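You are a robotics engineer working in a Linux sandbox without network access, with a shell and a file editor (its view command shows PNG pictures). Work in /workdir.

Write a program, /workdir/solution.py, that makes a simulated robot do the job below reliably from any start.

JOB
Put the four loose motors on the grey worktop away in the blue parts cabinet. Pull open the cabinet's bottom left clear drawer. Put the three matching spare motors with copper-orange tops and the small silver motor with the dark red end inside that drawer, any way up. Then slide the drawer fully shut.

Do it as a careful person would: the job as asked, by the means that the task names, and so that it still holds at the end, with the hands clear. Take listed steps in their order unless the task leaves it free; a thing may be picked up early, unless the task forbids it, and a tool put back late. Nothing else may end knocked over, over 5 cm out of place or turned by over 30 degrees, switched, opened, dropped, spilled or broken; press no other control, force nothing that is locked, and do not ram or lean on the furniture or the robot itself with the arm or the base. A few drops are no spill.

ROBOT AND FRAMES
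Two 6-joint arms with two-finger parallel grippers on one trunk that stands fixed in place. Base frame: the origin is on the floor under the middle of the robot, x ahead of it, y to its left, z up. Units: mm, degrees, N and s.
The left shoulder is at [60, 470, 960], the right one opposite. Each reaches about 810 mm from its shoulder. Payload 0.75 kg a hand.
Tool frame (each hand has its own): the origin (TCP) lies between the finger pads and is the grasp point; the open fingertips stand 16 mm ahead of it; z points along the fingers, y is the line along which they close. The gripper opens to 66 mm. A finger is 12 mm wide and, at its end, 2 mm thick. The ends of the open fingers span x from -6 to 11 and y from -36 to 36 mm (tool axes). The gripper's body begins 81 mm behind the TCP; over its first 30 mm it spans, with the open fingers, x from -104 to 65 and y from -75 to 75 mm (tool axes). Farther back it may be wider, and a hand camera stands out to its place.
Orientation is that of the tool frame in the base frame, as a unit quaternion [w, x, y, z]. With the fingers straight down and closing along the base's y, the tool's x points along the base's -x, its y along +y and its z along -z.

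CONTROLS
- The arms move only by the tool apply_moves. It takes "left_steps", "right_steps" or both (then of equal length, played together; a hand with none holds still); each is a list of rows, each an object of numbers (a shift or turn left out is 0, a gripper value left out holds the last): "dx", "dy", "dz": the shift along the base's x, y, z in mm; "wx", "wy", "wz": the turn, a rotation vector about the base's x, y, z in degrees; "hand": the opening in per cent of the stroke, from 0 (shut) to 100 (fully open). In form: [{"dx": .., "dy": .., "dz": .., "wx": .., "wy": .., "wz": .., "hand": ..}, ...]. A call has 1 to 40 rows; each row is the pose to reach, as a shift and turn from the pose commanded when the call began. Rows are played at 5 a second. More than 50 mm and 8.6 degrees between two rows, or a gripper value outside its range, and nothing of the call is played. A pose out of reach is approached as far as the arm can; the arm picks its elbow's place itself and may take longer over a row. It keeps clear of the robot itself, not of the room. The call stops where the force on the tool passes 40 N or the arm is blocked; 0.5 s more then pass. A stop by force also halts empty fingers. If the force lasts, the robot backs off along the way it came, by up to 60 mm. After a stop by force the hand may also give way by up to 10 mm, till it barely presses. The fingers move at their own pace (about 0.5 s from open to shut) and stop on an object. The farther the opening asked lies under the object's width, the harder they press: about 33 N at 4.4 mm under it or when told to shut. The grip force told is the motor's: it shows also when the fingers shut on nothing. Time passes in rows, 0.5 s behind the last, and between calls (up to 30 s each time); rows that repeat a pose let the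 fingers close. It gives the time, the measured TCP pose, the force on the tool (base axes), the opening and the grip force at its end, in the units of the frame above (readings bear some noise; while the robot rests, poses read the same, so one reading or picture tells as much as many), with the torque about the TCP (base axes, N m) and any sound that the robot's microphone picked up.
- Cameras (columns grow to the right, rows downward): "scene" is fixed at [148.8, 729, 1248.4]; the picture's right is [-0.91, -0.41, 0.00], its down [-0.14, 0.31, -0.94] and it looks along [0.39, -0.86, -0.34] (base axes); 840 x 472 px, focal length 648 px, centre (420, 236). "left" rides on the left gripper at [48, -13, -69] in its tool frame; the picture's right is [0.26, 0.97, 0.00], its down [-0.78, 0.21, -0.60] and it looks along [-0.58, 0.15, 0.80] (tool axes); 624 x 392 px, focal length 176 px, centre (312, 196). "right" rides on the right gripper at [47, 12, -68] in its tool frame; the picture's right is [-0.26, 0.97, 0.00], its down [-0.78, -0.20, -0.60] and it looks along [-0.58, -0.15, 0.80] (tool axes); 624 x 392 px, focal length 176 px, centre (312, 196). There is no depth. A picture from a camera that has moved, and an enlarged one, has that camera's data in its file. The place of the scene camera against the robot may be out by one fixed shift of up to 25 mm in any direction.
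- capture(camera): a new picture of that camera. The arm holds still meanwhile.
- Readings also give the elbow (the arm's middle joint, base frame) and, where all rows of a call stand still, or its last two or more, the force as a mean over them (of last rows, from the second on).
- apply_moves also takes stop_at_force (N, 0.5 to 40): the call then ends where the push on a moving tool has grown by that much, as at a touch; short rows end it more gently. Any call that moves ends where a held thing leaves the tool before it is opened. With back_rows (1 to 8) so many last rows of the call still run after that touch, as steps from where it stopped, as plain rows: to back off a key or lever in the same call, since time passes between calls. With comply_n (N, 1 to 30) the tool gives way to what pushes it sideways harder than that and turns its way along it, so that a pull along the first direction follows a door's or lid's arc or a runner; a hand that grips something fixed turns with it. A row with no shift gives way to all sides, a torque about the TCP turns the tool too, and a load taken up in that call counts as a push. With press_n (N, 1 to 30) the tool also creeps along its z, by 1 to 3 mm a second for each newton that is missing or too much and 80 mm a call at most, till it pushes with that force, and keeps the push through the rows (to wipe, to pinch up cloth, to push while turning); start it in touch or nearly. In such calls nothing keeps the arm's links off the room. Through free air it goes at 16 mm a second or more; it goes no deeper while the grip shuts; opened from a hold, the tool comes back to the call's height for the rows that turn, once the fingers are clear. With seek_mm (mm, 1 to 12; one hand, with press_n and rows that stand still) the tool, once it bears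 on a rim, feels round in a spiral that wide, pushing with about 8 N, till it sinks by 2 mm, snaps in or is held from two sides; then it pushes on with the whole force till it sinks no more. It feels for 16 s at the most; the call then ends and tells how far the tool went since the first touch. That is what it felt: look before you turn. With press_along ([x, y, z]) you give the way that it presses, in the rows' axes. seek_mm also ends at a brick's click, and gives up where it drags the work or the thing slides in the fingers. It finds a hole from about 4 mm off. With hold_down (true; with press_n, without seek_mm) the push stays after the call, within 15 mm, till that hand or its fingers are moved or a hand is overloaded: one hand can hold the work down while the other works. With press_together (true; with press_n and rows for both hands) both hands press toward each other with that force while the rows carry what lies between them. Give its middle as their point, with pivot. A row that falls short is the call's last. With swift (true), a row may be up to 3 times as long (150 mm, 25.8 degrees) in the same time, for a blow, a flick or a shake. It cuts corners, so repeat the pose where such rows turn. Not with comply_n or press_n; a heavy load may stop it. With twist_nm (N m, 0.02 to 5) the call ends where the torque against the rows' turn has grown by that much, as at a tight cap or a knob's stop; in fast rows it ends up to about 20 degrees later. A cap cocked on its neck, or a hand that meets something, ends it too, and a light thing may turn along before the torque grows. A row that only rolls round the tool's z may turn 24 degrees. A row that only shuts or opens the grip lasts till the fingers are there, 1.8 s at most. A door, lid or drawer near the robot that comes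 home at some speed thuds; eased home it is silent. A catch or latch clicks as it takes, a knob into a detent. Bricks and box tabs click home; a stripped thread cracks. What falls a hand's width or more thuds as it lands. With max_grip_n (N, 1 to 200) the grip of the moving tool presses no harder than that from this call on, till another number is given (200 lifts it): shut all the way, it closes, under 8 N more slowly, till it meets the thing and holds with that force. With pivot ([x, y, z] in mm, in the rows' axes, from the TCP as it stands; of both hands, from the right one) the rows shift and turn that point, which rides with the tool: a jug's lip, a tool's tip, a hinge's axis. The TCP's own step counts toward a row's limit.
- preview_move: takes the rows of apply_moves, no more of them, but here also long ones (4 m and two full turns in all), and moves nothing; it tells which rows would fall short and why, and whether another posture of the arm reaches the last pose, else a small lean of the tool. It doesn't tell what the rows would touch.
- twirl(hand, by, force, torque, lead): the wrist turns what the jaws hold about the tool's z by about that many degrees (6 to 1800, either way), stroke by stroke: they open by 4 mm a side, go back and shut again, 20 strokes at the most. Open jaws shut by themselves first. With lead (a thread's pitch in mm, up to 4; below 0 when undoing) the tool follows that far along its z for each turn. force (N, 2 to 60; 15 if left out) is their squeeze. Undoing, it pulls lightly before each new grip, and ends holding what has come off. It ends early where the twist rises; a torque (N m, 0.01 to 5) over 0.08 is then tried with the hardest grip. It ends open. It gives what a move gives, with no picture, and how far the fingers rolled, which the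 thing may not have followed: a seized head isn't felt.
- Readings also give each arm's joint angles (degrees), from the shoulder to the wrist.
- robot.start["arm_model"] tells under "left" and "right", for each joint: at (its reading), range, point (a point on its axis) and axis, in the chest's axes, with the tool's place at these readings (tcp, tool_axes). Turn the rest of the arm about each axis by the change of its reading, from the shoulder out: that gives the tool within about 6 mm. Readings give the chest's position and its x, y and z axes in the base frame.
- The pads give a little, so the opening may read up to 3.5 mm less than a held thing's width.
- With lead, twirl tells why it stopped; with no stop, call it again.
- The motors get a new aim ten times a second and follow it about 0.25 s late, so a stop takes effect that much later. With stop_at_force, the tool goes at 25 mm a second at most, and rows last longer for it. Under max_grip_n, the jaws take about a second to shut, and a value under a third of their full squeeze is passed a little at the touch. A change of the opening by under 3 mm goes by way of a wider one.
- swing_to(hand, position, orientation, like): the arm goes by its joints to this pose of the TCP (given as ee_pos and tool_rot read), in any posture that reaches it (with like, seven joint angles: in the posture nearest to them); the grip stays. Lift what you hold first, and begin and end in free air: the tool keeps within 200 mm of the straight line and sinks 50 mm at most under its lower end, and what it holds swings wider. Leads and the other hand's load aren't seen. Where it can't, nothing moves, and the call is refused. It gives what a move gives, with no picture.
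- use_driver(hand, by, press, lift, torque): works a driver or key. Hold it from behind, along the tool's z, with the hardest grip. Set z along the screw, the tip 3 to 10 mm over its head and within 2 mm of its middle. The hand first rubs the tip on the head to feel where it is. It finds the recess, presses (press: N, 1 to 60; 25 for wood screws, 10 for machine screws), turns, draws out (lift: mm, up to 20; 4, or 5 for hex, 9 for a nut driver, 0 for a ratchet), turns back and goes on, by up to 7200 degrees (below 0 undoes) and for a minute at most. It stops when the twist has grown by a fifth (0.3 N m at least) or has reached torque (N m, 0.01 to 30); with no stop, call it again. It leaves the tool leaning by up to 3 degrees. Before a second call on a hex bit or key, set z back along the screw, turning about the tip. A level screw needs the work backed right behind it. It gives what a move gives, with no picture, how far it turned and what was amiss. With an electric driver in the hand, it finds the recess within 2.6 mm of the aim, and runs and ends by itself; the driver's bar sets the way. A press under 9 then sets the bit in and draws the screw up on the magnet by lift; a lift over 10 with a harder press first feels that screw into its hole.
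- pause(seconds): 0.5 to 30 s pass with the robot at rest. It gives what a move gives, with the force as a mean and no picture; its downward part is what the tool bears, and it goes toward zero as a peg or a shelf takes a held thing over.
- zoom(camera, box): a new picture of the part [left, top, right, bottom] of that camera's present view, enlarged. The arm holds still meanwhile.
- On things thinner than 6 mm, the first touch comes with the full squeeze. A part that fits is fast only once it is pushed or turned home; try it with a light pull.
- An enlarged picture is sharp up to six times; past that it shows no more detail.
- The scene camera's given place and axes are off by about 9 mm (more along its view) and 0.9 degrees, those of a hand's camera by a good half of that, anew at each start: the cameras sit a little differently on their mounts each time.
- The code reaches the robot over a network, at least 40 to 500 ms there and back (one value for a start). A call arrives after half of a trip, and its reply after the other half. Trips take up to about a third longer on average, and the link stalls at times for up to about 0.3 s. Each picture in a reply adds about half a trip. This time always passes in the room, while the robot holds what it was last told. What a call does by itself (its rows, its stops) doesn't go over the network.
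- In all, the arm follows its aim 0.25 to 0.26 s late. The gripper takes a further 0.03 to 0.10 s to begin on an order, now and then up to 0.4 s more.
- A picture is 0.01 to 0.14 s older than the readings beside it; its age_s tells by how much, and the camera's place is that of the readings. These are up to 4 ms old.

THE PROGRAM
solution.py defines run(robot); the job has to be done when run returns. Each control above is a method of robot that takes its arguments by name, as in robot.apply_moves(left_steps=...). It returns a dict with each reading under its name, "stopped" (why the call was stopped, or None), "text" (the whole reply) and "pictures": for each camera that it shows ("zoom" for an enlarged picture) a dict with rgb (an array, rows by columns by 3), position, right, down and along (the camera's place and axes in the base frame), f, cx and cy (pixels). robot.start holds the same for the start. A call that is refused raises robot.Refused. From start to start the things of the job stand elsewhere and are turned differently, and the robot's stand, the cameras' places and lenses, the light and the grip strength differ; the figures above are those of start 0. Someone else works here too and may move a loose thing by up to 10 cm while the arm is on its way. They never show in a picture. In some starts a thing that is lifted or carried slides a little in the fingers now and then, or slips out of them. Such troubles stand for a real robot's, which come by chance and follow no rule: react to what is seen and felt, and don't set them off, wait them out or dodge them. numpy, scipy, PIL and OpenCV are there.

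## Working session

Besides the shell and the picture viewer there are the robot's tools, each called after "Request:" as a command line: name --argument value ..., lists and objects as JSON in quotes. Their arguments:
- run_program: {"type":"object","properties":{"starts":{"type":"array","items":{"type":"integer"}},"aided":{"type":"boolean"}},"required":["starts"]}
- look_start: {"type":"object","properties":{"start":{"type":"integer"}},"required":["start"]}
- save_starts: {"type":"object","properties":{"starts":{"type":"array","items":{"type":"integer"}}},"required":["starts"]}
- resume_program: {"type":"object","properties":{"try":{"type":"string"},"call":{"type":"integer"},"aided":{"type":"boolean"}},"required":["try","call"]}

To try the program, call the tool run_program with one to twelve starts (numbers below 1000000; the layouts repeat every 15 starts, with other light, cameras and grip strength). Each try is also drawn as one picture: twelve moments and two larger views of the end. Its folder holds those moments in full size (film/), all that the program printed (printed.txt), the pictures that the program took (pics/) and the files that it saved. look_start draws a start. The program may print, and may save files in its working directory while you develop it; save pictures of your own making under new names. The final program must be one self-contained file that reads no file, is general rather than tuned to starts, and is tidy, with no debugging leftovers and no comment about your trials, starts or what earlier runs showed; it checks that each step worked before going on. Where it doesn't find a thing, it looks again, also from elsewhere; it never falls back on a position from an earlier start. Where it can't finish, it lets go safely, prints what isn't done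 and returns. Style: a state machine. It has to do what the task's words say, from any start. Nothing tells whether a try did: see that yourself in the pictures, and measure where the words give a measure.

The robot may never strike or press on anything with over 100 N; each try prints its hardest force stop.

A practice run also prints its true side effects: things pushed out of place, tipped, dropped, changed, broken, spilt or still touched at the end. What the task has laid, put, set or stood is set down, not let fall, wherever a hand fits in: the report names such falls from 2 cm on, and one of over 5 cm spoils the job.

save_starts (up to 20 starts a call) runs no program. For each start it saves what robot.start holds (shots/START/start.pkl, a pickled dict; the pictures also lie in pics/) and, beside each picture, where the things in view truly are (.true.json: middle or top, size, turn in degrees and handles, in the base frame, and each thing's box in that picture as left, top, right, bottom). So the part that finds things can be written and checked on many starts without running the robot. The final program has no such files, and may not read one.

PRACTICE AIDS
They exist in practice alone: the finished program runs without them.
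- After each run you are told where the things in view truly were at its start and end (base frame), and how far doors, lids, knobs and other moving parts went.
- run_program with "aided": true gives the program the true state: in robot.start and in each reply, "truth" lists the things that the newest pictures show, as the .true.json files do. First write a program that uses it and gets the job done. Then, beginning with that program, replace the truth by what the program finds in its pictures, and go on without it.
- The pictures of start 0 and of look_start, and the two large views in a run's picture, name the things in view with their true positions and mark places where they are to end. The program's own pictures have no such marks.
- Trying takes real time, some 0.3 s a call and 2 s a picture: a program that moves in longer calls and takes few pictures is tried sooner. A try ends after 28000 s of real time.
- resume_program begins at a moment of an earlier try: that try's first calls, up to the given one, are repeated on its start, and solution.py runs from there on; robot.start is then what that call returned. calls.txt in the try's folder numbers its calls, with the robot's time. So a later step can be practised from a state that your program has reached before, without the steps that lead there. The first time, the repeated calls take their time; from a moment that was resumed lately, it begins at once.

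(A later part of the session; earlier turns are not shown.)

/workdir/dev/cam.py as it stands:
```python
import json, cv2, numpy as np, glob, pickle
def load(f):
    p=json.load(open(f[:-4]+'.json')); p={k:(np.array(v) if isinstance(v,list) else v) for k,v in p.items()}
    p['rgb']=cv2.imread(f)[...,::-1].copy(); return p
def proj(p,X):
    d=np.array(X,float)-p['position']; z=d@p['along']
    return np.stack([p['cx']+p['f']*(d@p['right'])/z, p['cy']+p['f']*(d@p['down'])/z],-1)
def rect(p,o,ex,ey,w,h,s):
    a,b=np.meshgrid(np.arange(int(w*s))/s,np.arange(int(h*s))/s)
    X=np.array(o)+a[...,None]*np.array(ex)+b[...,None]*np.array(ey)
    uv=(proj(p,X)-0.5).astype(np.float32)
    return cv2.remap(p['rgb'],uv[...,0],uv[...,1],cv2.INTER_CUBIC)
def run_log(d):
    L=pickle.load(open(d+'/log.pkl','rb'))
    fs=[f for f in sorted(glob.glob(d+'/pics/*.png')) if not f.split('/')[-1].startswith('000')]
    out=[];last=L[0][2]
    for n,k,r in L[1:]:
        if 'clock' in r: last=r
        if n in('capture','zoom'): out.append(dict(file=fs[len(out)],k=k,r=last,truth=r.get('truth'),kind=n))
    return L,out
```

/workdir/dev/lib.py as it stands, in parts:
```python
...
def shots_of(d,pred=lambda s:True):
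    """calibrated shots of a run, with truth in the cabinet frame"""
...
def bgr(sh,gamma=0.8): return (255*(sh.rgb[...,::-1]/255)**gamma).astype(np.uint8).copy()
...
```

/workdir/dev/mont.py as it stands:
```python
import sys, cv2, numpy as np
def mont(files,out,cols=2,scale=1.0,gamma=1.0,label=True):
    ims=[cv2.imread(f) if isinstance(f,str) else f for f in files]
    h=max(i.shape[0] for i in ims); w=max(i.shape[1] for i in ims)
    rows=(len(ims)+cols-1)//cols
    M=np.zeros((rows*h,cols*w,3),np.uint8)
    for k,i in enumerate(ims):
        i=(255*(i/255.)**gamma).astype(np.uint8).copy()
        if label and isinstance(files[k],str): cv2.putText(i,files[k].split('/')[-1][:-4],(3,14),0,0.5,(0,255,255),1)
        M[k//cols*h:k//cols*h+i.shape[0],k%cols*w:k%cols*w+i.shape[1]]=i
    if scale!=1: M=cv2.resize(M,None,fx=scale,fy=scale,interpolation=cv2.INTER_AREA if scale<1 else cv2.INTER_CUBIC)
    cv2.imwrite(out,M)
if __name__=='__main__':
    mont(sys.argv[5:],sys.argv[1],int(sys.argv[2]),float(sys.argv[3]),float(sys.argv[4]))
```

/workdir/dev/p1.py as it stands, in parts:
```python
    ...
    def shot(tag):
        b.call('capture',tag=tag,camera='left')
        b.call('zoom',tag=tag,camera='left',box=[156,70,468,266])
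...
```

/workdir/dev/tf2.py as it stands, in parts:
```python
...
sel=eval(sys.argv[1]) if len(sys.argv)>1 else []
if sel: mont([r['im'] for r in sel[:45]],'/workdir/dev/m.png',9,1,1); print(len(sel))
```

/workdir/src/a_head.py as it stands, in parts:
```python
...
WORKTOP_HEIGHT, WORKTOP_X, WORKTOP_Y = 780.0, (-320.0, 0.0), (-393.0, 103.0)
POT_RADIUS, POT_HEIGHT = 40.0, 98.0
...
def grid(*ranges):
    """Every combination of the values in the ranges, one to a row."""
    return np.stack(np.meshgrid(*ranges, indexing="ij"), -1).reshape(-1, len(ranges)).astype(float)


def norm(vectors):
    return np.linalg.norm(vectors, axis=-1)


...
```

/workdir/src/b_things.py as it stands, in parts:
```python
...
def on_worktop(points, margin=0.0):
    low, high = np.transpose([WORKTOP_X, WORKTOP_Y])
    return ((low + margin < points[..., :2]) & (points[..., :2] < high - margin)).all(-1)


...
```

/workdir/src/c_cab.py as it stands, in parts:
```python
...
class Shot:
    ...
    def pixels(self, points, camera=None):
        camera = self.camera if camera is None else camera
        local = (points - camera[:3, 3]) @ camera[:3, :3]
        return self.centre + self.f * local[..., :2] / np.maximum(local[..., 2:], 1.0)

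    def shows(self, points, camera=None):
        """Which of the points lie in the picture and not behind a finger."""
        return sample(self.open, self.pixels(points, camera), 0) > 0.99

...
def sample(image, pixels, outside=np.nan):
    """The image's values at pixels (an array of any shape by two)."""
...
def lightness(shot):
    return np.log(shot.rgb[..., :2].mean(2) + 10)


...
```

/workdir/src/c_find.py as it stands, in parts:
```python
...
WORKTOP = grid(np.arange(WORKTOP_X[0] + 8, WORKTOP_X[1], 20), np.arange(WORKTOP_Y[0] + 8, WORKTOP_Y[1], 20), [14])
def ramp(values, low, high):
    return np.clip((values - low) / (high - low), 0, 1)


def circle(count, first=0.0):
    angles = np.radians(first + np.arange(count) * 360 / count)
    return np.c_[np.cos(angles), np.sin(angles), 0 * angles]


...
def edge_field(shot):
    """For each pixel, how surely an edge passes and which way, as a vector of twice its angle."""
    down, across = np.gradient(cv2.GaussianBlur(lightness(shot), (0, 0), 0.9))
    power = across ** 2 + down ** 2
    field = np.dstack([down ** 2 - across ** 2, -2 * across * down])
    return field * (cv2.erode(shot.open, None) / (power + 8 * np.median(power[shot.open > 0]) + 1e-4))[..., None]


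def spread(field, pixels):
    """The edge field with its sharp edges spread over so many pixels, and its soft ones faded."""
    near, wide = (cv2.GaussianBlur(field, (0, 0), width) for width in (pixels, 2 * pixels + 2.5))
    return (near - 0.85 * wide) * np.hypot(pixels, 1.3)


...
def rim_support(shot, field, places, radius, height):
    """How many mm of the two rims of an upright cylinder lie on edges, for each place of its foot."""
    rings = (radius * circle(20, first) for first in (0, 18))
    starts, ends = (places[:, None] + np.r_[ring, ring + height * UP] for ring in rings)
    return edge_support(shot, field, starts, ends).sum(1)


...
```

```bash
cd /workdir; cat src/c_find.py; cat dev/lib.py dev/trace.py dev/wrap.py dev/build.py dev/notes.py dev/t25.py dev/t26.py
```

```text
# ---------------------------------------------------------------- seeing the loose things

WORKTOP = grid(np.arange(WORKTOP_X[0] + 8, WORKTOP_X[1], 20), np.arange(WORKTOP_Y[0] + 8, WORKTOP_Y[1], 20), [14])


def ramp(values, low, high):
    return np.clip((values - low) / (high - low), 0, 1)


def circle(count, first=0.0):
    angles = np.radians(first + np.arange(count) * 360 / count)
    return np.c_[np.cos(angles), np.sin(angles), 0 * angles]


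def hues(shot):
    """For each pixel, red over green and green over blue (logarithms), with the worktop taken as grey."""
    smooth = cv2.GaussianBlur(shot.rgb, (0, 0), 0.9)
    shown = WORKTOP[shot.shows(WORKTOP)]
    if len(shown) > 6:
        grey = np.median(sample(smooth, shot.pixels(shown)), 0) + 1
        smooth = smooth * (grey.mean() / grey)
    red, green, blue = np.log(smooth + 8).transpose(2, 0, 1)
    return red - green, green - blue


def edge_field(shot):
    """For each pixel, how surely an edge passes and which way, as a vector of twice its angle."""
    down, across = np.gradient(cv2.GaussianBlur(lightness(shot), (0, 0), 0.9))
    power = across ** 2 + down ** 2
    field = np.dstack([down ** 2 - across ** 2, -2 * across * down])
    return field * (cv2.erode(shot.open, None) / (power + 8 * np.median(power[shot.open > 0]) + 1e-4))[..., None]


def spread(field, pixels):
    """The edge field with its sharp edges spread over so many pixels, and its soft ones faded."""
    near, wide = (cv2.GaussianBlur(field, (0, 0), width) for width in (pixels, 2 * pixels + 2.5))
    return (near - 0.85 * wide) * np.hypot(pixels, 1.3)


def edge_support(shot, field, starts, ends):
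    """How well each short line runs along an edge of the picture, times its length across the view."""
    a, b = shot.pixels(starts), shot.pixels(ends)
    x, y = np.moveaxis(b - a, -1, 0)
    along = sample(field, (a + b) / 2, 0)
    lengths = norm(np.cross(ends - starts, unit(starts[..., :1, :] - shot.camera[:3, 3])))
    return lengths * (along[..., 0] * (x * x - y * y) + along[..., 1] * 2 * x * y) / (x * x + y * y + 1e-6)


def rim_support(shot, field, places, radius, height):
    """How many mm of the two rims of an upright cylinder lie on edges, for each place of its foot."""
    rings = (radius * circle(20, first) for first in (0, 18))
    starts, ends = (places[:, None] + np.r_[ring, ring + height * UP] for ring in rings)
    return edge_support(shot, field, starts, ends).sum(1)


def erase(image, shot, points):
    """Clear what the picture shows within the outline of the points."""
    hull = [cv2.convexHull(np.int32(shot.pixels(points)))]
    cv2.fillPoly(image, hull, 0)
    cv2.polylines(image, hull, True, 0, 5)


def find_pot(shot):
    """The middle of the pen pot's foot, by its dark floor and its two rims; None if it is not seen."""
    places = grid(np.arange(*WORKTOP_X, 4), np.arange(*WORKTOP_Y, 4), [0])
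    places = places[on_worktop(places, 25)]
    edges = rim_support(shot, spread(edge_field(shot), 0.7), places, POT_RADIUS, POT_HEIGHT)
    light = lightness(shot)
    dark = ramp(np.median(sample(light, shot.pixels(WORKTOP[shot.shows(WORKTOP)]))) - light, 0.3, 0.7) * shot.open
    scores = edges * sample(dark, shot.pixels(places[:, None] + 0.7 * POT_RADIUS * circle(12)), 0).mean(1)
    return places[np.argmax(scores)] if scores.max() > 230 else None


def find_pencil(shots):
    """The two ends of the pencil, from the line of its bright red paint; None if it is not seen."""
    points = []
    for shot in shots:
        red, yellow = hues(shot)
        pixels = np.argwhere((red > 0.8) & (yellow < 0.3) & (shot.open > 0))[::3, ::-1] + 0.5
        points.append(shot.on_level(pixels, PENCIL_RADIUS + 1))
    points = np.concatenate(points)
    points = points[on_worktop(points)]
    if len(points) < 20:
        return None
    pairs = points[np.random.default_rng(0).integers(len(points), size=(60, 2))]
    near = [norm(np.cross(points - a, unit(b - a + 1e-6))) < PENCIL_RADIUS + 2 for a, b in pairs]
    points = points[max(near, key=np.sum)]
    middle = points.mean(0)
    way = np.linalg.svd(points - middle, full_matrices=False)[2][0]
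    span = np.percentile((points - middle) @ way, (0.5, 99.5))
    return middle + np.outer(span + [-PENCIL_BARE, PENCIL_BARE], way) if np.ptp(span) > 35 else None


class Template:
    """The patches of a motor's skin and the pieces of its edges; z is its axis, and y faces the viewer."""

    def __init__(self, kind):
        plain, border, end = kind.stations
        corners = np.array([[0, plain], [kind.radius, plain], [kind.radius, border], [kind.end_radius, end], [0, end]])
        ring, patches, pieces, normals, weights = circle(20), [], [], [], []
        for face, (a, b, step) in enumerate(zip(corners, corners[1:], (6, 5, 1.8, 3))):
            length = norm(b - a)
            normals.append(((b - a)[1] * ring - (b - a)[0] * UP) / length)
            count = int(np.ceil(length / step))
            for radius, along in a + (np.arange(count)[:, None] + 0.5) / count * (b - a):
                area = length / count * radius * 2 * np.pi / len(ring)
                patches.append(np.c_[radius * ring + along * UP, normals[-1], [[area, face > 1]] * len(ring)])
            if face:
                starts, ends = (a[0] * circle(len(ring), first) + a[1] * UP for first in (-9, 9))
                pieces.append(np.c_[starts, ends, normals[-2], normals[-1]])
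                weights += [1] * len(ring)
        lines = [(kind.radius * way, plain, border) for way in circle(16)[:9]]
        for offset, first, last in lines + [([side, 0, 0], *kind.shaft) for side in (-1, 1)]:
            line = offset + np.linspace(first, last, 6)[:, None] * UP
            pieces.append(np.c_[line[:-1], line[1:], np.tile([0, 1, 0], (5, 2))])
            weights += [0.4 if offset[1] > 1 else 1] * 5
        self.weights = np.array(weights)
        patches = np.concatenate(patches)
        self.points, self.normals, self.areas, self.coloured = patches[:, :3], patches[:, 3:6], *patches.T[6:]
        self.starts, self.ends, *self.sides = np.split(np.concatenate(pieces), 4, 1)

    def score(self, shot, tint, field, centres, axes):
        """How well each pose lays the coloured part on the tint and the edges on the picture's edges."""
        views = unit(shot.camera[:3, 3] - centres)
        sides = unit(np.cross(views, axes) + 1e-6)
        frames = np.stack([sides, np.cross(axes, sides), axes], 1)
        views = np.einsum("nij,nj->ni", frames, views)
        facing = np.maximum(views @ self.normals.T, 0)
        pixels = shot.pixels(centres[:, None] + self.points @ frames)
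        tinted = sample(tint, pixels, 0)
        missed = (sample(shot.open, pixels, 0) - tinted) * ramp(facing, 0.2, 0.6)
        colour = facing * np.where(self.coloured, 1.2 * tinted - 0.8 * missed, -np.abs(tinted)) @ self.areas
        support = edge_support(shot, field, *(centres[:, None] + ends @ frames for ends in (self.starts, self.ends)))
        visible = np.maximum(views @ self.sides[0].T, views @ self.sides[1].T) > -0.01
        return colour + 1.8 * (support * visible) @ self.weights


TEMPLATES = {kind: Template(kind) for kind in KINDS}


def poses_at(shot, kind, pixel, floor):
    """Centres and axes of a resting motor, lying or standing, whose coloured part shows at pixel."""
    standing = (UP, -kind.stations[0]) if kind is SPARE else (-UP, kind.stations[2])
    axes, heights = map(np.array, zip(*[(axis, kind.radius) for axis in circle(20)], standing, standing))
    offsets = np.mean(kind.stations[1:]) * axes + 6 * UP * (axes[:, 2:] == 0)
    centres = np.array([shot.on_level(pixel, floor + height) for height in heights + offsets[:, 2]]) - offsets
    return centres, axes


def fit_motor(shot, kind, tint, field, centres, axes):
    """The motor that fits the picture best, searched from these poses in ever smaller steps."""
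    random, scale = np.random.default_rng(0), shot.scale(centres[0])
    for blur, shift, swing, keep in ((1.6, 4, 6, 22), (1.2, 2, 6, 10), (0.8, 1.2, 5, 5), (0.6, 0.8, 3, 2),
                                     (0.4, 0.5, 2, 1), (0.4, 0.25, 1, 1)):
        count = min(440 // len(centres), 120)
        steps = random.normal(size=(len(centres), count, 3)) * (np.arange(count) > 0)[:, None]
        centres = (centres[:, None] + steps * [shift, shift, 0]).reshape(-1, 3)
        axes = (turn(steps.reshape(-1, 3) * [0, 0, swing]) @ np.repeat(axes, count, 0)[..., None])[..., 0]
        scores = TEMPLATES[kind].score(shot, cv2.GaussianBlur(tint, (0, 0), blur * scale / 2),
                                       spread(field, blur * scale), centres, axes)
        best = scores.reshape(-1, count).argmax(1) + np.arange(0, len(scores), count)
        best = best[np.argsort(-scores[best])[:keep]]
        centres, axes = centres[best], axes[best]
    return Motor(kind, centres[0], axes[0], float(scores.max()))


def motor_tints(shot, pencil):
    """For each kind of motor, how surely each pixel has its colour; below 0 where it cannot be."""
    red, yellow = hues(shot)
    copper = ramp(red + yellow, 0.5, 0.8) * ramp(yellow - 0.25 * red, 0, 0.12)
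    paint = cv2.dilate(np.float32((red > 0.88) & (yellow < 0.3)), np.ones((9, 9)))
    dark_red = ramp(red - np.maximum(yellow, 0), 0.08, 0.22) * ramp(yellow, 0.3, 0.18) * (1 - paint)
    if pencil is not None:
        line = np.linspace(*pencil, 20)
        for piece in np.stack([line[:-1], line[1:]], 1)[shot.shows(line[:-1]) | shot.shows(line[1:])]:
            erase(dark_red, shot, (piece[:, None] + grid((-4, 4), (-4, 4), (-4, 3))).reshape(-1, 3))
    return {SPARE: copper * shot.open, SMALL: (dark_red - 0.6 * copper) * shot.open}


def find_motors(shot, world, inside=False, expected=None):
    """The motors on the worktop, or those inside the drawer; an expected one is also tried where it was."""
    def possible(points):
        if inside:
            return world.in_drawer(points) & (points[..., 0] < DRAWER_INSIDE[1] - world.drawer)
        clear = True if world.pot is None else norm((points - world.pot)[..., :2]) > POT_RADIUS
        return on_worktop(points) & ~world.in_drawer(points) & clear

    floor = DRAWER_FLOOR if inside else 0.0
    xs, ys = np.arange(WORKTOP_X[0] - 15, 40, 1.5), np.arange(WORKTOP_Y[0] - 15, WORKTOP_Y[1] + 15, 1.5)
    places = grid(xs, ys, [floor + 22]).reshape(len(xs), -1, 3)
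    pixels, field, tints, fits = shot.pixels(places), edge_field(shot), motor_tints(shot, world.pencil), []
    for kind, tint in tints.items():
        if expected is not None and expected.kind is kind:
            fits.append(fit_motor(shot, kind, tint, field, expected.centre[None], expected.axis[None]))
        untried = world.in_drawer(places) == inside
        for _ in range(kind.count + 3):
            density = cv2.GaussianBlur(sample(tint, pixels, 0), (0, 0), kind.spot / 1.5) * untried
            peak = np.unravel_index(np.argmax(density), density.shape)
            if density[peak] < kind.least_density:
                break
            untried &= norm(places - places[peak]) > 16
            fits.append(fit_motor(shot, kind, tint, field, *poses_at(shot, kind, pixels[peak], floor)))
            if fits[-1].sure:
                erase(tint, shot, fits[-1].body())

    # Standing on its red end, the small motor shows no colour and is sought by its rims.
    feet = grid(xs[::2], ys[::2], [floor])
    feet = feet[possible(feet) & shot.shows(feet)]
    for motor in fits:
        feet = feet[norm((feet - motor.centre)[:, :2]) > 20 * motor.sure]
    if len(feet):
        blurred = spread(field, shot.scale(feet.mean(0)))
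        foot = feet[np.argmax(rim_support(shot, blurred, feet, SMALL.radius, np.ptp(SMALL.stations)))]
        fits.append(fit_motor(shot, SMALL, tints[SMALL], field, (foot + SMALL.stations[2] * UP)[None], -UP[None]))
    return [motor for motor in distinct(fits)
            if motor.sure and possible(motor.centre) and shot.shows(motor.body()).mean() > 0.7]
import sys,glob,pickle,json; sys.path.insert(0,'/workdir/dev')
exec(''.join(open(f).read()+'\n' for f in sorted(glob.glob('/workdir/src/[a-z]_*.py'))))
from cam import load, run_log
from mont import mont
np.set_printoptions(precision=1,suppress=True,linewidth=200)
def shots_of(d,pred=lambda s:True):
    """calibrated shots of a run, with truth in the cabinet frame"""
    L,S=run_log(d); ch=Chain(L[0][2],'left'); cal=Calibration(ch)
    N=pickle.load(open(d+'/notes.pkl','rb')); cal.values=[v['values'] for i,k,v in N if 'values' in v][-1]
    out=[]
    for s in S:
        if s['k']['camera']!='left' or not pred(s): continue
        r=s['r']; w,x,y,z=r['left_tool_rot']; q=ch.solve(pose(r['left_ee_pos'],Rotation.from_quat([x,y,z,w]).as_matrix()))
        sh=Shot(load(s['file']),q,r['left_width'],ch); sh.camera=cal.camera(sh); sh.file=s['file']; sh.tag=s['k']['tag']; sh.kind=s['kind']; sh.truth=s['truth']; sh.width=r['left_width']; sh.tool=cal.tool(q)
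        out.append(sh)
    return out
def origin(d):
    T=pickle.load(open(d+'/log.pkl','rb'))[0][2]['truth']
    t=[t for t in T if t['name']=='bottom left parts cabinet drawer'][0]
    return np.array(t['centre'])-[75,0,40]
def bgr(sh,gamma=0.8): return (255*(sh.rgb[...,::-1]/255)**gamma).astype(np.uint8).copy()
def draw(im,sh,pts,col=(0,255,0),closed=False,k=1):
    cv2.polylines(im,[np.int32((sh.pixels(np.array(pts,float))*k-0.5)*16)],closed,col,1,cv2.LINE_AA,4)
_f=Hand.follow
def _follow(self,path,*a,**k):
    q0=self.q.copy(); r=_f(self,path,*a,**k)
    if self.side=='left': _note('mv',goal=self.calibration.tool(path[-1]),q=self.q,force=self.force,tool=self.tool,width=self.width)
    return r
Hand.follow=_follow
_JOB=[]
def _wrap(name):
    f=getattr(Job,name)
    def g(self):
        if not _JOB: _JOB.append(self)
        self.robot.tag=name; _note('state',name=name,values=self.hand.calibration.values,drawer=self.world.drawer,motors=[(m.kind.name,m.centre,m.axis,m.score) for m in self.world.motors],stored=[(m.kind.name,m.centre,m.axis,m.score) for m in self.stored],pot=self.world.pot,pencil=self.world.pencil)
        return f(self)
    setattr(Job,name,g)
for _n in 'prepare find_cabinet calibrate survey choose approach pick_up set_down open_drawer stow look_inside shut_drawer recover withdraw'.split(): _wrap(_n)
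import pickle as _pk, traceback as _tb, time as _time
_LOG=[]
class _Proxy:
    def __init__(s,robot):
        s._r=robot; s.start=robot.start; s.Refused=robot.Refused; s.tag=''; s.truth=robot.start.get('truth')
        _LOG.append(('start',{},{k:v for k,v in robot.start.items() if k!='pictures'}))
    def __getattr__(s,name):
        f=getattr(s._r,name)
        def call(**k):
            r=f(**k)
            _LOG.append((name,dict(k,tag=s.tag),{a:b for a,b in r.items() if a!='pictures'}))
            if r.get('truth'): s.truth=r['truth']
            return r
        return call
def _note(kind,**k): _NOTES.append((len(_LOG)-1,kind,k))
_NOTES=[]
_inner_run=run
def run(robot):
    try: _inner_run(_Proxy(robot))
    except Exception: print(_tb.format_exc()[-1500:])
    finally:
        _pk.dump(_LOG,open('log.pkl','wb')); _pk.dump(_NOTES,open('notes.pkl','wb'))
import sys,glob
# usage: build.py [dev files...]  -> solution.py
src=''.join(open(f).read().rstrip('\n')+'\n\n\n' for f in sorted(glob.glob('/workdir/src/[a-z]_*.py')))
for f in sys.argv[1:]: src+=open(f).read().rstrip('\n')+'\n\n\n'
open('/workdir/solution.py','w').write(src.rstrip('\n')+'\n')
import sys,pickle,numpy as np
np.set_printoptions(precision=1,suppress=True,linewidth=200)
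mv='-m' in sys.argv
for d in [a for a in sys.argv[1:] if a[0]!='-']:
    N=pickle.load(open(d+'/notes.pkl','rb')); L=pickle.load(open(d+'/log.pkl','rb')); print(d)
    stops={i:r['stopped'] for i,(n,k,r) in enumerate(L) if r.get('stopped')}
    st=''; line=''
    for i,k,v in N:
        for j in [j for j in stops if j<=i]: line+=' !!%d %s'%(j,stops.pop(j)[:90])
        if k=='state':
            st=v['name']
            if st=='choose' and not mv: continue
            line+=('\n' if mv else ' ')+'%d:%s'%(i,st)
            if mv and st=='choose': line+=' d=%.1f '%v['drawer']+' '.join('%s%s'%(m[0][:2],m[1][:2].round()) for m in v['motors'])+' | '+' '.join('%s%s'%(m[0][:2],m[1].round()) for m in v['stored'])
        if k=='mv' and mv and st not in('calibrate','survey','prepare','find_cabinet'): line+='\n    %d %s err %s F %s w %.1f'%(i,v['goal'][:3,3].round(),(v['tool']-v['goal'])[:3,3],v['force'].round(),v['width'])
    print(line)
from lib import *
from tfind import paint
SMALL_=SMALL; ims=[]; out=[]
_fit=fit_motor; ALL=[]
def fit_motor(*a):
    m=_fit(*a); ALL.append(m); return m
import lib; lib.fit_motor=fit_motor
for d in sys.argv[2:]:
    N=pickle.load(open(d+'/notes.pkl','rb')); st=[(i,v) for i,k,v in N if k=='state']
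    L,_=run_log(d); idx=[i for i,(n,k,r) in enumerate(L) if n in('capture','zoom')]; fs=[s['file'] for s in run_log(d)[1]]
    for s in shots_of(d,lambda s:s['k']['tag'] in('survey','look_inside','approach') and s['kind']=='zoom')[::int(sys.argv[1])]:
        i=idx[fs.index(s.file)]; v=[v for j,v in st if j>=i][0]
        W=World(drawer=v['drawer'],pot=v['pot'],pencil=v['pencil']); ALL.clear(); ms=find_motors(s,W,s.tag=='look_inside')
        for m in distinct(ALL):
          if m.kind is SMALL and m.score>45 and s.shows(m.body()).mean()>0.7 and (m in ms or not m.sure): out.append((m.score,m.lying,paint(s,m,'%s %s\ns%.0f %s'%(d[-7:],s.file.split('/')[-1][:3],m.score,m in ms))))
pickle.dump(out,open('/tmp/P%s.pkl'%sys.argv[2][-2:],'wb'))
import pickle,glob,sys; sys.path.insert(0,'dev'); from mont import mont
P=sorted(sum((pickle.load(open(f,'rb')) for f in glob.glob('/tmp/P*.pkl')),[]),key=lambda p:-p[0]); print(len(P),[round(p[0]) for p in P])
Q=[p for p in P if p[0]<float(sys.argv[1])]; mont([p[2] for p in Q[:27]],'dev/m.png',9,1,1)
```

```bash
cd /workdir; cat src/b_arm.py src/c_cab.py; cat dev/ed.py dev/calls.py dev/tplan.py dev/t22.py dev/t23.py
```

```text
# ---------------------------------------------------------------- kinematics

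class Chain:
    """Forward and inverse kinematics of one arm, in the base frame."""

    JOINTS = [0, 1, 3, 4, 5, 6]
    LINK_MASSES = (0.8, 0.75, 0.9)

    def __init__(self, start, side):
        model = start["arm_model"][side]
        chest = pose(start["chest position"], np.array(start["chest axes"]).T)
        self.zero = np.array(model["at"])[self.JOINTS]
        self.limits = np.array(model["range"])[self.JOINTS]
        self.points = apply(chest, np.array(model["point"])[self.JOINTS])
        self.axes = unit(np.array(model["axis"])[self.JOINTS] @ chest[:3, :3].T)
        self.tool = chest @ pose(model["tcp"], turn(rotvec(np.array(model["tool_axes"]).T)))

    def unfold(self, q):
        """The tool's pose, and each joint's axis and a point on it."""
        steps = turn(self.axes * (q - self.zero)[:, None])
        frame, axes, points = np.eye(4), [], []
        for step, axis, point in zip(steps, self.axes, self.points):
            axes.append(frame[:3, :3] @ axis)
            points.append(apply(frame, point))
            frame = frame @ pose(point - step @ point, step)
        return frame @ self.tool, np.array(axes), np.array(points)

    def forward(self, q):
        return self.unfold(q)[0]

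    def inverse(self, goals):
        """The joint angles that reach each of the goals, elbow up and wrist bent; NaN if none do."""
        axes, (_, shoulder, elbow, _, wrist, _) = self.axes, self.points
        motion = goals.reshape(-1, 4, 4) @ np.linalg.inv(self.tool)
        reach = motion[:, :3, :3] @ wrist + motion[:, :3, 3] - shoulder
        upper, fore = shoulder - elbow, wrist - elbow
        q = np.zeros((len(motion), 6))

        def step(joint):
            return turn(q[:, joint, None] * axes[joint])

        def fold(joint, a, b, cosine):
            now = angle_about(axes[joint], a, b)
            return np.sign(now) * np.degrees(np.arccos(np.clip(cosine, -1, 1))) - now

        cosine = (upper @ upper + fore @ fore - (reach ** 2).sum(1)) / (2 * norm(upper) * norm(fore))
        q[:, 0] = angle_about(axes[0], wrist - shoulder, reach)
        q[:, 2] = fold(2, upper, fore, cosine)
        q[:, 1] = angle_about(axes[1], step(2) @ fore - upper, np.einsum("nji,nj->ni", step(0), reach))
        rest = (step(0) @ step(1) @ step(2)).transpose(0, 2, 1) @ motion[:, :3, :3]
        q[:, 4] = fold(4, axes[3], axes[5], rest @ axes[5] @ axes[3])
        q[:, 3] = angle_about(axes[3], step(4) @ axes[5], rest @ axes[5])
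        q[:, 5] = angle_about(axes[5], axes[4], (step(3) @ step(4)).transpose(0, 2, 1) @ rest @ axes[4])
        q = (q + self.zero + 180) % 360 - 180
        q[(np.abs(cosine) > 1) | ((q < self.limits[:, 0]) | (q > self.limits[:, 1])).any(1)] = np.nan
        return q.reshape(goals.shape[:-2] + (6,))

    def solve(self, goal):
        """The joint angles for one goal, polished against the forward model, or None."""
        q = self.inverse(goal)
        if not np.isnan(q).any():
            q = 2 * q - self.inverse(self.forward(q))
        return None if np.isnan(q).any() else q

    def gravity(self, q):
        """The torque of the arm's weight on each joint (N m)."""
        tool, axes, points = self.unfold(q)
        centres = (0.35 * points[1] + 0.65 * points[2], 0.4 * points[2] + 0.6 * points[4],
                   apply(tool, [-8, 0, -115]))
        torque = np.zeros(6)
        for centre, mass, joints in zip(centres, self.LINK_MASSES, (2, 3, 6)):
            lever = np.cross(centre - points[:joints], [0, 0, -9.8e-3 * mass])
            torque[:joints] += (lever * axes[:joints]).sum(1)
        return torque


class Calibration:
    """Where the hand truly is in the cabinet frame, fitted to sightings of the labels.

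    The unknowns are the joints' offsets and sag, the camera's seat on the hand
    and the cabinet's pose.
    """

    OFFSET, SAG, SEAT_TURN, SEAT_SHIFT, TURN, SHIFT = (
        slice(0, 6), slice(6, 12), slice(12, 15), slice(15, 18), slice(18, 21), slice(21, 24))
    SPREAD = np.array([1.5, 0.7, 0.7, 3, 3, 3, 1e-3, 0.05, 0.08, 0.3, 0.3, 1e-3,
                       0.35, 0.35, 0.35, 3.5, 3.5, 3.5, 0.15, 0.15, 3, 60, 60, 8])

    def __init__(self, chain):
        self.chain = chain
        self.guess = pose([650, 200, WORKTOP_HEIGHT])
        self.values = np.zeros(len(self.SPREAD))
        self.covariance = np.diag(self.SPREAD ** 2)
        self.sightings = []

    def cabinet(self, values=None):
        """The cabinet frame in the base frame."""
        values = self.values if values is None else values
        return self.guess @ pose(values[self.SHIFT], turn(values[self.TURN]))

    def bend(self, torque, values=None):
        values = self.values if values is None else values
        return values[self.OFFSET] + values[self.SAG] * torque

    def tool(self, q, values=None, torque=None):
        """The true pose of the tool at these joint readings."""
        torque = self.chain.gravity(q) if torque is None else torque
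        return np.linalg.inv(self.cabinet(values)) @ self.chain.forward(q + self.bend(torque, values))

    def joints(self, goal):
        """The joint readings that truly bring the tool to goal, or None."""
        q = self.chain.solve(self.cabinet() @ goal)
        return None if q is None else q - self.bend(self.chain.gravity(q))

    def camera(self, shot, values=None):
        """The true pose of the camera that took a shot."""
        values = self.values if values is None else values
        seat = pose(values[self.SEAT_SHIFT], turn(values[self.SEAT_TURN]))
        return self.tool(shot.q, values, shot.torque) @ shot.seat @ seat

    def misses(self, shot, labels, rays, values=None):
        """How far the rays pass the labels' middles, on the cabinet's front."""
        camera = self.camera(shot, values)
        rays = rays @ camera[:3, :3].T
        return (camera[:3, 3] - rays * (camera[0, 3] / rays[:, :1]) - labels)[:, 1:]

    def add(self, shot, labels, rays):
        """Fit again with one more sighting; what contradicts the rest is dropped."""
        sightings = [old for old in self.sightings if old[0] is not shot] + [(shot, labels, rays)]

        def residuals(scaled):
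            parts = []
            for sighting in sightings:
                miss = self.misses(*sighting, scaled * self.SPREAD)
                parts += [(miss - miss.mean(0)).ravel() / 0.2, miss.mean(0) / 0.3]
            data = np.concatenate(parts)
            return np.r_[data / (1 + (data / 3) ** 2) ** 0.25, scaled]

        fit = least_squares(residuals, self.values / self.SPREAD, max_nfev=25, xtol=1e-4, ftol=1e-4)
        values = fit.x * self.SPREAD
        wrong = np.abs(self.misses(shot, labels, rays, values)).max(1) > 2
        if 0 < wrong.mean() < 0.35:
            return self.add(shot, labels[~wrong], rays[~wrong])
        worst = max(np.median(np.abs(self.misses(*sighting, values)).max(1)) for sighting in sightings)
        if worst > 1.5:
            return False
        self.sightings, self.values = sightings, values
        self.covariance = np.linalg.inv(fit.jac.T @ fit.jac) * np.outer(self.SPREAD, self.SPREAD)
        return True

    def samples(self, count):
        """Other values of the unknowns that the sightings allow."""
        return np.random.default_rng(0).multivariate_normal(self.values, self.covariance, count)

    def doubt(self, q):
        """How far the tool may be from where it is thought to be (mm, one sigma)."""
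        places = np.array([self.tool(q, values)[:3, 3] for values in self.samples(40)])
        return float(np.linalg.norm(places.std(0)))


# ---------------------------------------------------------------- pictures

class Shot:
    """A picture of the hand camera with the joint readings that go with it."""

    def __init__(self, picture, q, width, chain):
        self.rgb = np.asarray(picture["rgb"], np.float32)
        self.f, self.centre = picture["f"], np.array([picture["cx"], picture["cy"]])
        self.q, self.torque = q, chain.gravity(q)
        axes = turn(rotvec(np.c_[picture["right"], picture["down"], picture["along"]]))
        self.seat = np.linalg.inv(chain.forward(q)) @ pose(picture["position"], axes)
        self.camera = None
        self.open = np.pad(np.ones_like(self.rgb[1:-1, 1:-1, 0]), 1)
        for finger in fingers(width + 2, 20):
            ahead = finger[apply(np.linalg.inv(self.seat), finger)[:, 2] > 8]
            cv2.fillConvexPoly(self.open, cv2.convexHull(np.int32(self.pixels(ahead, self.seat))), 0)

    def pixels(self, points, camera=None):
        camera = self.camera if camera is None else camera
        local = (points - camera[:3, 3]) @ camera[:3, :3]
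        return self.centre + self.f * local[..., :2] / np.maximum(local[..., 2:], 1.0)

    def shows(self, points, camera=None):
        """Which of the points lie in the picture and not behind a finger."""
        return sample(self.open, self.pixels(points, camera), 0) > 0.99

    def shows_round(self, points, radius, camera=None):
        """Which of the points are shown together with the worktop round them."""
        return self.shows(points[:, None] + radius * grid((-0.7, 0.7), (-0.7, 0.7), [0]), camera).all(1)

    def scale(self, points):
        """Pixels for each mm at the points."""
        return self.f / np.linalg.norm(points - self.camera[:3, 3], axis=-1)

    def on_level(self, pixels, height):
        """The points at this height that the pixels show."""
        flat = (np.asarray(pixels, float) - self.centre) / self.f
        rays = np.concatenate([flat, np.ones(flat.shape[:-1] + (1,))], -1) @ self.camera[:3, :3].T
        return self.camera[:3, 3] + rays * (height - self.camera[2, 3]) / np.minimum(rays[..., 2:], -1e-3)


def sample(image, pixels, outside=np.nan):
    """The image's values at pixels (an array of any shape by two)."""
    flat = (pixels.reshape(-1, 2) - 0.5).astype(np.float32)
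    count = len(flat)
    flat = np.resize(flat, (-(-count // 1024), 1024, 2))
    values = cv2.remap(image, flat, None, cv2.INTER_LINEAR, borderValue=(outside,) * 4)
    return values.reshape((-1,) + image.shape[2:])[:count].reshape(pixels.shape[:-1] + image.shape[2:])


# ---------------------------------------------------------------- seeing the cabinet

LABELS = np.array([[0, -PITCH_Y * column, LABEL_Z + PITCH_Z * row]
                   for row in range(3) for column in range(4)])


def frame_points():
    """Points on the blue bars of the cabinet's front, and to either side of each."""
    bars = [([FRAME_DEPTH, y, z + PITCH_Z * row], [0, 14, 0])
            for y in (49, -48.5, -145.5, -242.5, -340) for row in range(3) for z in (28, 52, 76)]
    bars += [([FRAME_DEPTH, y - PITCH_Y * column, z], [0, 0, 14])
             for z in (4, 101, 198.3, 296) for column in range(4) for y in (-24, 0, 24)]
    middle, across = np.array(bars).transpose(1, 0, 2)
    return np.array([middle, middle + across, middle - across])


def match_frame(shot, guesses):
    """The camera pose near one of the guesses that best lays the blue bars on the picture."""
    smooth = cv2.GaussianBlur(shot.rgb, (0, 0), 0.7)
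    blue = np.log((smooth[..., 2] + 12) / (smooth[..., 0] + 12))
    points = frame_points()
    middle = points[0].mean(0)
    per_mm = shot.f / np.linalg.norm(guesses[:, :3, 3].mean(0) - middle)
    random = np.random.default_rng(0)
    cameras = guesses
    for blur, keep, angle, shift in ((4.5, 60, 2.5, 8), (3, 20, 1.5, 4), (2, 8, 0.8, 2),
                                     (1.5, 4, 0.4, 1), (1.5, 1, 0, 0)):
        image = cv2.GaussianBlur(blue, (0, 0), blur * per_mm)
        scores = []
        for part in np.array_split(cameras, 1 + len(cameras) // 1500):
            local = (points.reshape(1, -1, 3) - part[:, None, :3, 3]) @ part[:, :3, :3]
            pixels = shot.centre + shot.f * local[..., :2] / np.maximum(local[..., 2:], 1.0)
            on, left, right = sample(image, pixels).reshape(len(part), 3, -1).transpose(1, 0, 2)
            ridge = np.clip(on - np.maximum(left, right), -0.03, None)
            scores.append(np.nansum(ridge / (1 + ridge), 1))
        scores = np.concatenate(scores)
        best = cameras[np.argsort(-scores)[:keep]]
        cameras = best[random.integers(len(best), size=2500)]
        swing = turn(random.normal(0, angle, (len(cameras), 3)))
        cameras[:, :3, :3] = swing @ cameras[:, :3, :3]
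        cameras[:, :3, 3] = (np.einsum("nij,nj->ni", swing, cameras[:, :3, 3] - middle) + middle
                             + random.normal(0, shift, (len(cameras), 3)) * [1.5, 0.7, 0.7])
        cameras[:len(best)] = best
    return best[0], scores.max()


def lightness(shot):
    return np.log(shot.rgb[..., :2].mean(2) + 10)


def warmth(shot):
    return np.log((shot.rgb[..., 0] + 10) / (shot.rgb[..., 2] + 10))


def find_label(shot, light, camera, middle, reach):
    """The middle of a drawer's label near where it is expected, or None."""
    middle, step = np.array(middle, float), 0.125
    for axis, span in ((2, reach), (1, reach), (2, 1.5), (1, 1.5)):
        half, breadth = LABEL_HALF[axis - 1], LABEL_HALF[2 - axis] - 2.5
        across = np.arange(-half - span - 1.5, half + span + 1.51, step)
        points = np.zeros((len(across), 21, 3)) + middle
        points[..., axis] += across[:, None]
        points[..., 3 - axis] += np.linspace(-breadth, breadth, 21)
        pixels = shot.pixels(points, camera)
        profile = sample(light, pixels).mean(1)
        if np.isnan(profile).any() or np.linalg.norm(pixels[-1, 10] - pixels[0, 10]) < 0.8 * np.ptp(across):
            return None
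        rise = profile[12:] - profile[:-12]
        apart = int(round(2 * half / step))
        edges = np.minimum(rise[:-apart], -rise[apart:])
        peak = int(np.argmax(edges))
        if edges[peak] < 0.07 or not 5 <= peak < len(edges) - 5:
            return None
        places = []
        for sign, index in ((1, peak), (-1, peak + apart)):
            near = np.arange(max(index - 10, 0), min(index + 11, len(rise)))
            weight = np.clip(sign * rise[near] - 0.5 * (sign * rise[near]).max(), 0, None)
            places.append(weight @ across[near + 6] / weight.sum())
        middle[axis] += np.mean(places)
        if span < reach and abs(places[1] - places[0] - 2 * half) > 0.9 + 0.02 * half:
            return None
    return middle


def find_labels(shot, camera, labels, reach):
    """Pairs of points: the middle of each label that the shot shows, and where it seems to be."""
    light = lightness(shot)
    found = [(label, find_label(shot, light, camera, label, reach)) for label in labels]
    return np.array([pair for pair in found if pair[1] is not None]).reshape(-1, 2, 3)
def sub(f,a,b):
    f='/workdir/'+f; s=open(f).read(); assert s.count(a)==1,(f,a,s.count(a)); open(f,'w').write(s.replace(a,b))
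def between(f,a,b,new):
    """replace from marker a up to (not including) marker b; b=None: to the end"""
    f='/workdir/'+f; s=open(f).read(); assert s.count(a)==1,(f,a,s.count(a)); i=s.index(a); j=len(s) if b is None else s.index(b,i+1)
    open(f,'w').write(s[:i]+new+s[j:])
import sys,pickle,numpy as np
d=sys.argv[1]; L=pickle.load(open(d+'/log.pkl','rb'))
T0=L[0][2].get('truth')
o=np.array([t for t in T0 if t['name']=='bottom left parts cabinet drawer'][0]['centre'])-[75,0,40] if T0 else np.array({1:[690,155,780],2:[640,105,780],5:[640,256,780],8:[690,256,780]}.get(int(d.split('start')[1].strip('/'))%15,[640,205,780]))
for rg in sys.argv[2:]:
  a,b=map(int,rg.split('-'))
  for i in range(a,b+1):
    n,k,r=L[i]
    s='%d %s %s'%(i,n[:7],k.get('tag'))
    if 'left_width' in r: s+=' t=%.0f w=%.1f g=%.0f F=%s p=%s rows=%d'%(r['clock'],r['left_width'],r['left_grip_force'],np.round(r['left_force']),np.round(np.array(r['left_ee_pos'])-o),len(k.get('left_steps',[])))
    if r.get('stopped'): s+=' STOP '+r['stopped'][:90]
    for key in r:
        if 'sound' in key: s+=' '+key+':'+str(r[key])
    if r.get('truth') and n=='capture': s+=' '+' '.join('%s%s y%.0f t%.0f'%(t['name'][:2],np.round(np.array(t['centre'])-o),t['yaw'],t['tilt']) for t in r['truth'] if 'motor' in t['name'] and 'centre' in t)
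    print(s)
exec(open('/workdir/dev/lib.py').read())
import time
class Fake: pass
def setup(k):
    r=Fake(); r.start=pickle.load(open(f'/workdir/shots/{k}/start.pkl','rb')); H=Hand(r,'left')
    T={}
    for f in glob.glob(f'/workdir/shots/{k}/pics/*.true.json'):
        for t in json.load(open(f))['things']: T[t['name'],tuple(t['centre'])]=t
    T=list(T.values()); o=np.array([t for t in T if t['name']=='bottom left parts cabinet drawer'][0]['centre'])-[75,0,40]
    H.calibration.values[21:24]=o-[650,200,780]
    ms=[];W=World()
    for t in T:
        c=np.array(t['centre'])-o; a=np.radians(t.get('yaw',0))
        if t['name']=='spare motor': ms.append(Motor(SPARE,np.r_[c[:2],12],UP))
        if t['name']=='small brushed motor': ms.append(Motor(SMALL,c,np.array([np.sin(a),-np.cos(a),0])))
        if t['name']=='pen pot': W.pot=np.r_[c[:2],0]
        if t['name']=='pencil': W.pencil=c+86*np.array([[-1],[1]])*[np.cos(a),np.sin(a),0]
    W.motors=tuple(ms); return H,W
def desc(g): z=g[:3,2]; return 'h%.0f t%.0f f%d'%(np.degrees(np.arctan2(z[1],z[0])),np.degrees(np.arccos(-z[2])),g[2,0]>0)
if __name__=='__main__':
  for k in range(15):
    H,W=setup(k); near=H.calibration.joints(pose([-80,0,130],aim(0,19,180))); t0=time.time(); s='%d '%k
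    for m in W.motors:
        g,c=plan_grasp(H,replace(W,drawer=125,motors=(m,)),m,near); way=W.in_drawer_way(m)
        if way or c>6:
            g0,c0=plan_grasp(H,W,m,near); s+='| %s %s open %.1f shut %.1f %s '%(m.kind.name[:5],m.centre[:2],c,c0,desc(g0) if g0 is not None else '')
        else: s+='| %.1f %s '%(c,desc(g))
    print(s,'%.1fs'%(time.time()-t0))
    if k in(0,1,2,8):
        st=[]; H.width=27.5; W.drawer=124.5
        for n in range(4):
            m=Motor(SPARE,np.array([0,0,12.]),UP) if n<3 else Motor(SMALL,np.array([0,0,12.]),np.array([-1.,0,0])); ax=aim(0,19,180); held=m.seen_from(np.linalg.inv(pose(m.centre-ax@PAD,ax)))
            t0=time.time(); a,b=plan_stow(H,W,held,st,n<3); mm=held.seen_from(b)
            print('    ',a[:3,3],desc(a),'->',b[:3,3],desc(b),'fall %.0f q3 %.0f %.0f  %.1fs'%(mm.points()[:,2].min()-12,H.calibration.joints(a)[2],H.calibration.joints(b)[2],time.time()-t0))
            st=[Motor(SPARE,np.array([mm.centre[0]+28*i,0,24.]),UP) for i in range(n+1)]
from lib import *
d=sys.argv[1]; S=shots_of(d,lambda s:s['k']['tag']=='survey'); ims=[]
for s in S:
    if s.kind=='capture': ims.append(bgr(s)); w=s; cv2.putText(ims[-1],str(s.tool[:3,3].round()),(5,15),0,0.5,(0,255,255))
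    else: draw(ims[-1],w,s.on_level([[0,0],[624,0],[624,392],[0,392]],0),closed=True)
mont(ims[:9],'dev/m.png',3,1,1)
from lib import *
ims=[]
for d,tag,idx in eval(sys.argv[1]):
    S=shots_of('runs/'+d,lambda s:s['k']['tag']==tag[0] and s['kind']==tag[1])
    for i in idx: im=bgr(S[i]); cv2.putText(im,d[4:]+' '+S[i].file.split('/')[-1],(5,15),0,0.55,(0,255,255),2); ims.append(im)
mont(ims,'dev/m.png',3,float(sys.argv[2]) if len(sys.argv)>2 else 1,1)
```

```bash
cd /workdir; cat > dev/t27.py <<'EOF'
from lib import *
def pot_scores(shot):
    places = grid(np.arange(*WORKTOP_X, 4), np.arange(*WORKTOP_Y, 4), [0])
    places = places[on_worktop(places, 25)]
    edges = rim_support(shot, spread(edge_field(shot), 0.7), places, POT_RADIUS, POT_HEIGHT)
    light = lightness(shot)
    dark = ramp(np.median(sample(light, shot.pixels(WORKTOP[shot.shows(WORKTOP)]))) - light, 0.3, 0.7) * shot.open
    scores = edges * sample(dark, shot.pixels(places[:, None] + 0.7 * POT_RADIUS * circle(12)), 0).mean(1)
    return places,scores
for d in sys.argv[1:]:
    S=shots_of(d,lambda s:s['k']['tag']=='survey' and s['kind']=='capture'); out=[]
    for s in S:
        p,sc=pot_scores(s); near=norm(p[:,:2]-[-220,-325])<45; far=norm(p[:,:2]-[-220,-325])>75
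        out.append('%.0f%s/%.0f%s'%(sc[near].max(),p[near][sc[near].argmax(),:2].astype(int),sc[far].max(),'' if s.shows(np.array([[-220,-325,0.]]))[0] else '(hid)'))
    print(d[5:],' '.join(out))
EOF
cd dev; (python3 t27.py ../runs/012* ../runs/011* | cut -c1-300 > /tmp/a.txt &  python3 t27.py ../runs/013* ../runs/010* | cut -c1-300 > /tmp/b.txt; wait); cat /tmp/a.txt /tmp/b.txt
```

```text
ns/012_start0 120[-224 -325]/44 144[-220 -321]/43 115[-220 -321]/30 144[-220 -321]/28
ns/012_start1 128[-220 -321]/39 2[-196 -289]/14(hid) 0[-264 -333]/17(hid) 138[-220 -321]/22 2[-200 -349]/13(hid) 0[-264 -333]/18(hid)
ns/012_start10 145[-220 -325]/39 154[-220 -321]/39 159[-220 -325]/34 168[-220 -321]/24
ns/012_start9 132[-220 -325]/48 136[-220 -321]/48 136[-220 -325]/36 146[-220 -321]/34
ns/011_start14 135[-220 -325]/49 155[-220 -321]/49 146[-220 -321]/46 149[-220 -321]/46 142[-220 -325]/42 146[-220 -321]/50
ns/011_start2 148[-220 -325]/22 1[-196 -345]/35(hid) 0[-264 -333]/42(hid) 141[-220 -325]/26 1[-192 -345]/40(hid) 0[-264 -333]/42(hid) 126[-220 -325]/18 2[-196 -345]/19(hid) 156[-220 -325]/24 2[-196 -345]/20(hid) 140[-220 -325]/23 0[-188 -337]/25(hid) 124[-220 -325]/22 1[-196 -289]/21(hid)
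ns/011_start4 148[-220 -325]/44 119[-220 -321]/42 0[-200 -349]/12(hid) 117[-220 -325]/38 0[-264 -333]/36(hid) 140[-220 -325]/38 145[-220 -321]/24 1[-200 -349]/19(hid) 114[-220 -325]/30 0[-264 -333]/35(hid) 146[-220 -325]/35 149[-220 -321]/31 139[-220 -325]/37 142[-220 -321]/31
ns/013_start16 267[-220 -325]/85 264[-220 -321]/73 250[-220 -325]/98 224[-220 -325]/59 255[-220 -325]/78 271[-220 -325]/77
ns/013_start18 254[-220 -325]/80 180[-220 -325]/62 254[-220 -321]/90 176[-220 -325]/43
ns/013_start20 192[-220 -325]/29 48[-220 -325]/55(hid) 215[-220 -325]/27 284[-220 -321]/98 113[-220 -321]/70 219[-220 -325]/41 200[-220 -325]/31 21[-216 -321]/41(hid) 22[-216 -325]/46(hid) 212[-220 -325]/27 286[-220 -321]/81 120[-220 -321]/78 231[-220 -325]/51 155[-220 -321]/45 38[-220 -325]/30(hid)
ns/013_start21 204[-224 -325]/45 270[-220 -325]/64 208[-220 -325]/47 268[-220 -325]/71
ns/013_start22 306[-220 -321]/91 166[-220 -321]/56 301[-220 -321]/65 180[-220 -321]/48 238[-220 -325]/70 280[-220 -321]/69 -0[-264 -333]/67(hid) 254[-220 -325]/59 162[-220 -325]/45 206[-220 -321]/63 300[-220 -321]/75 281[-220 -325]/54 201[-220 -321]/51 287[-220 -321]/85
ns/013_start23 242[-220 -325]/61 277[-220 -325]/71 243[-220 -321]/47 308[-220 -325]/66
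ns/010_start0 121[-224 -325]/43 140[-220 -325]/45 120[-224 -325]/34 145[-220 -325]/27 128[-224 -325]/31 150[-220 -325]/25 124[-224 -325]/32 141[-220 -325]/23 132[-220 -325]/32 144[-220 -325]/25 117[-220 -325]/32 138[-220 -325]/25 125[-224 -325]/42 137[-220 -325]/25 128[-224 -325]/35 136[-220 -325]/2
ns/010_start1 135[-220 -321]/43 1[-192 -297]/15(hid) 0[-264 -333]/18(hid) 139[-220 -321]/33 0[-192 -293]/10(hid) 0[-264 -333]/13(hid)
ns/010_start10 163[-220 -325]/38 155[-220 -325]/38 2[-204 -345]/11(hid) 134[-220 -325]/30 0[-264 -333]/43(hid)
ns/010_start9 138[-220 -321]/47 139[-220 -321]/41 0[-192 -297]/36(hid) 122[-220 -321]/46 0[-264 -333]/60(hid) 140[-220 -325]/49 140[-220 -321]/50 2[-200 -353]/41(hid) 135[-220 -321]/49 0[-264 -333]/51(hid) 144[-220 -325]/37 131[-220 -325]/34 0[-208 -317]/37(hid) 129[-220 -321]/33 0[-264 -333]/51(hid
```

```bash
cd /workdir/dev; python3 - <<'EOF'
from lib import *
ims=[]
for d in ['012_start0','012_start10','013_start16','013_start22']:
    S=shots_of('../runs/'+d,lambda s:s['k']['tag']=='survey' and s['kind']=='capture')
    im=bgr(S[0]); cv2.putText(im,d+' '+S[0].file.split('/')[-1],(5,15),0,0.55,(0,255,255),2); ims.append(im)
mont(ims,'/workdir/dev/m.png',2,1,1)
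EOF
```

```text
(no output)
```

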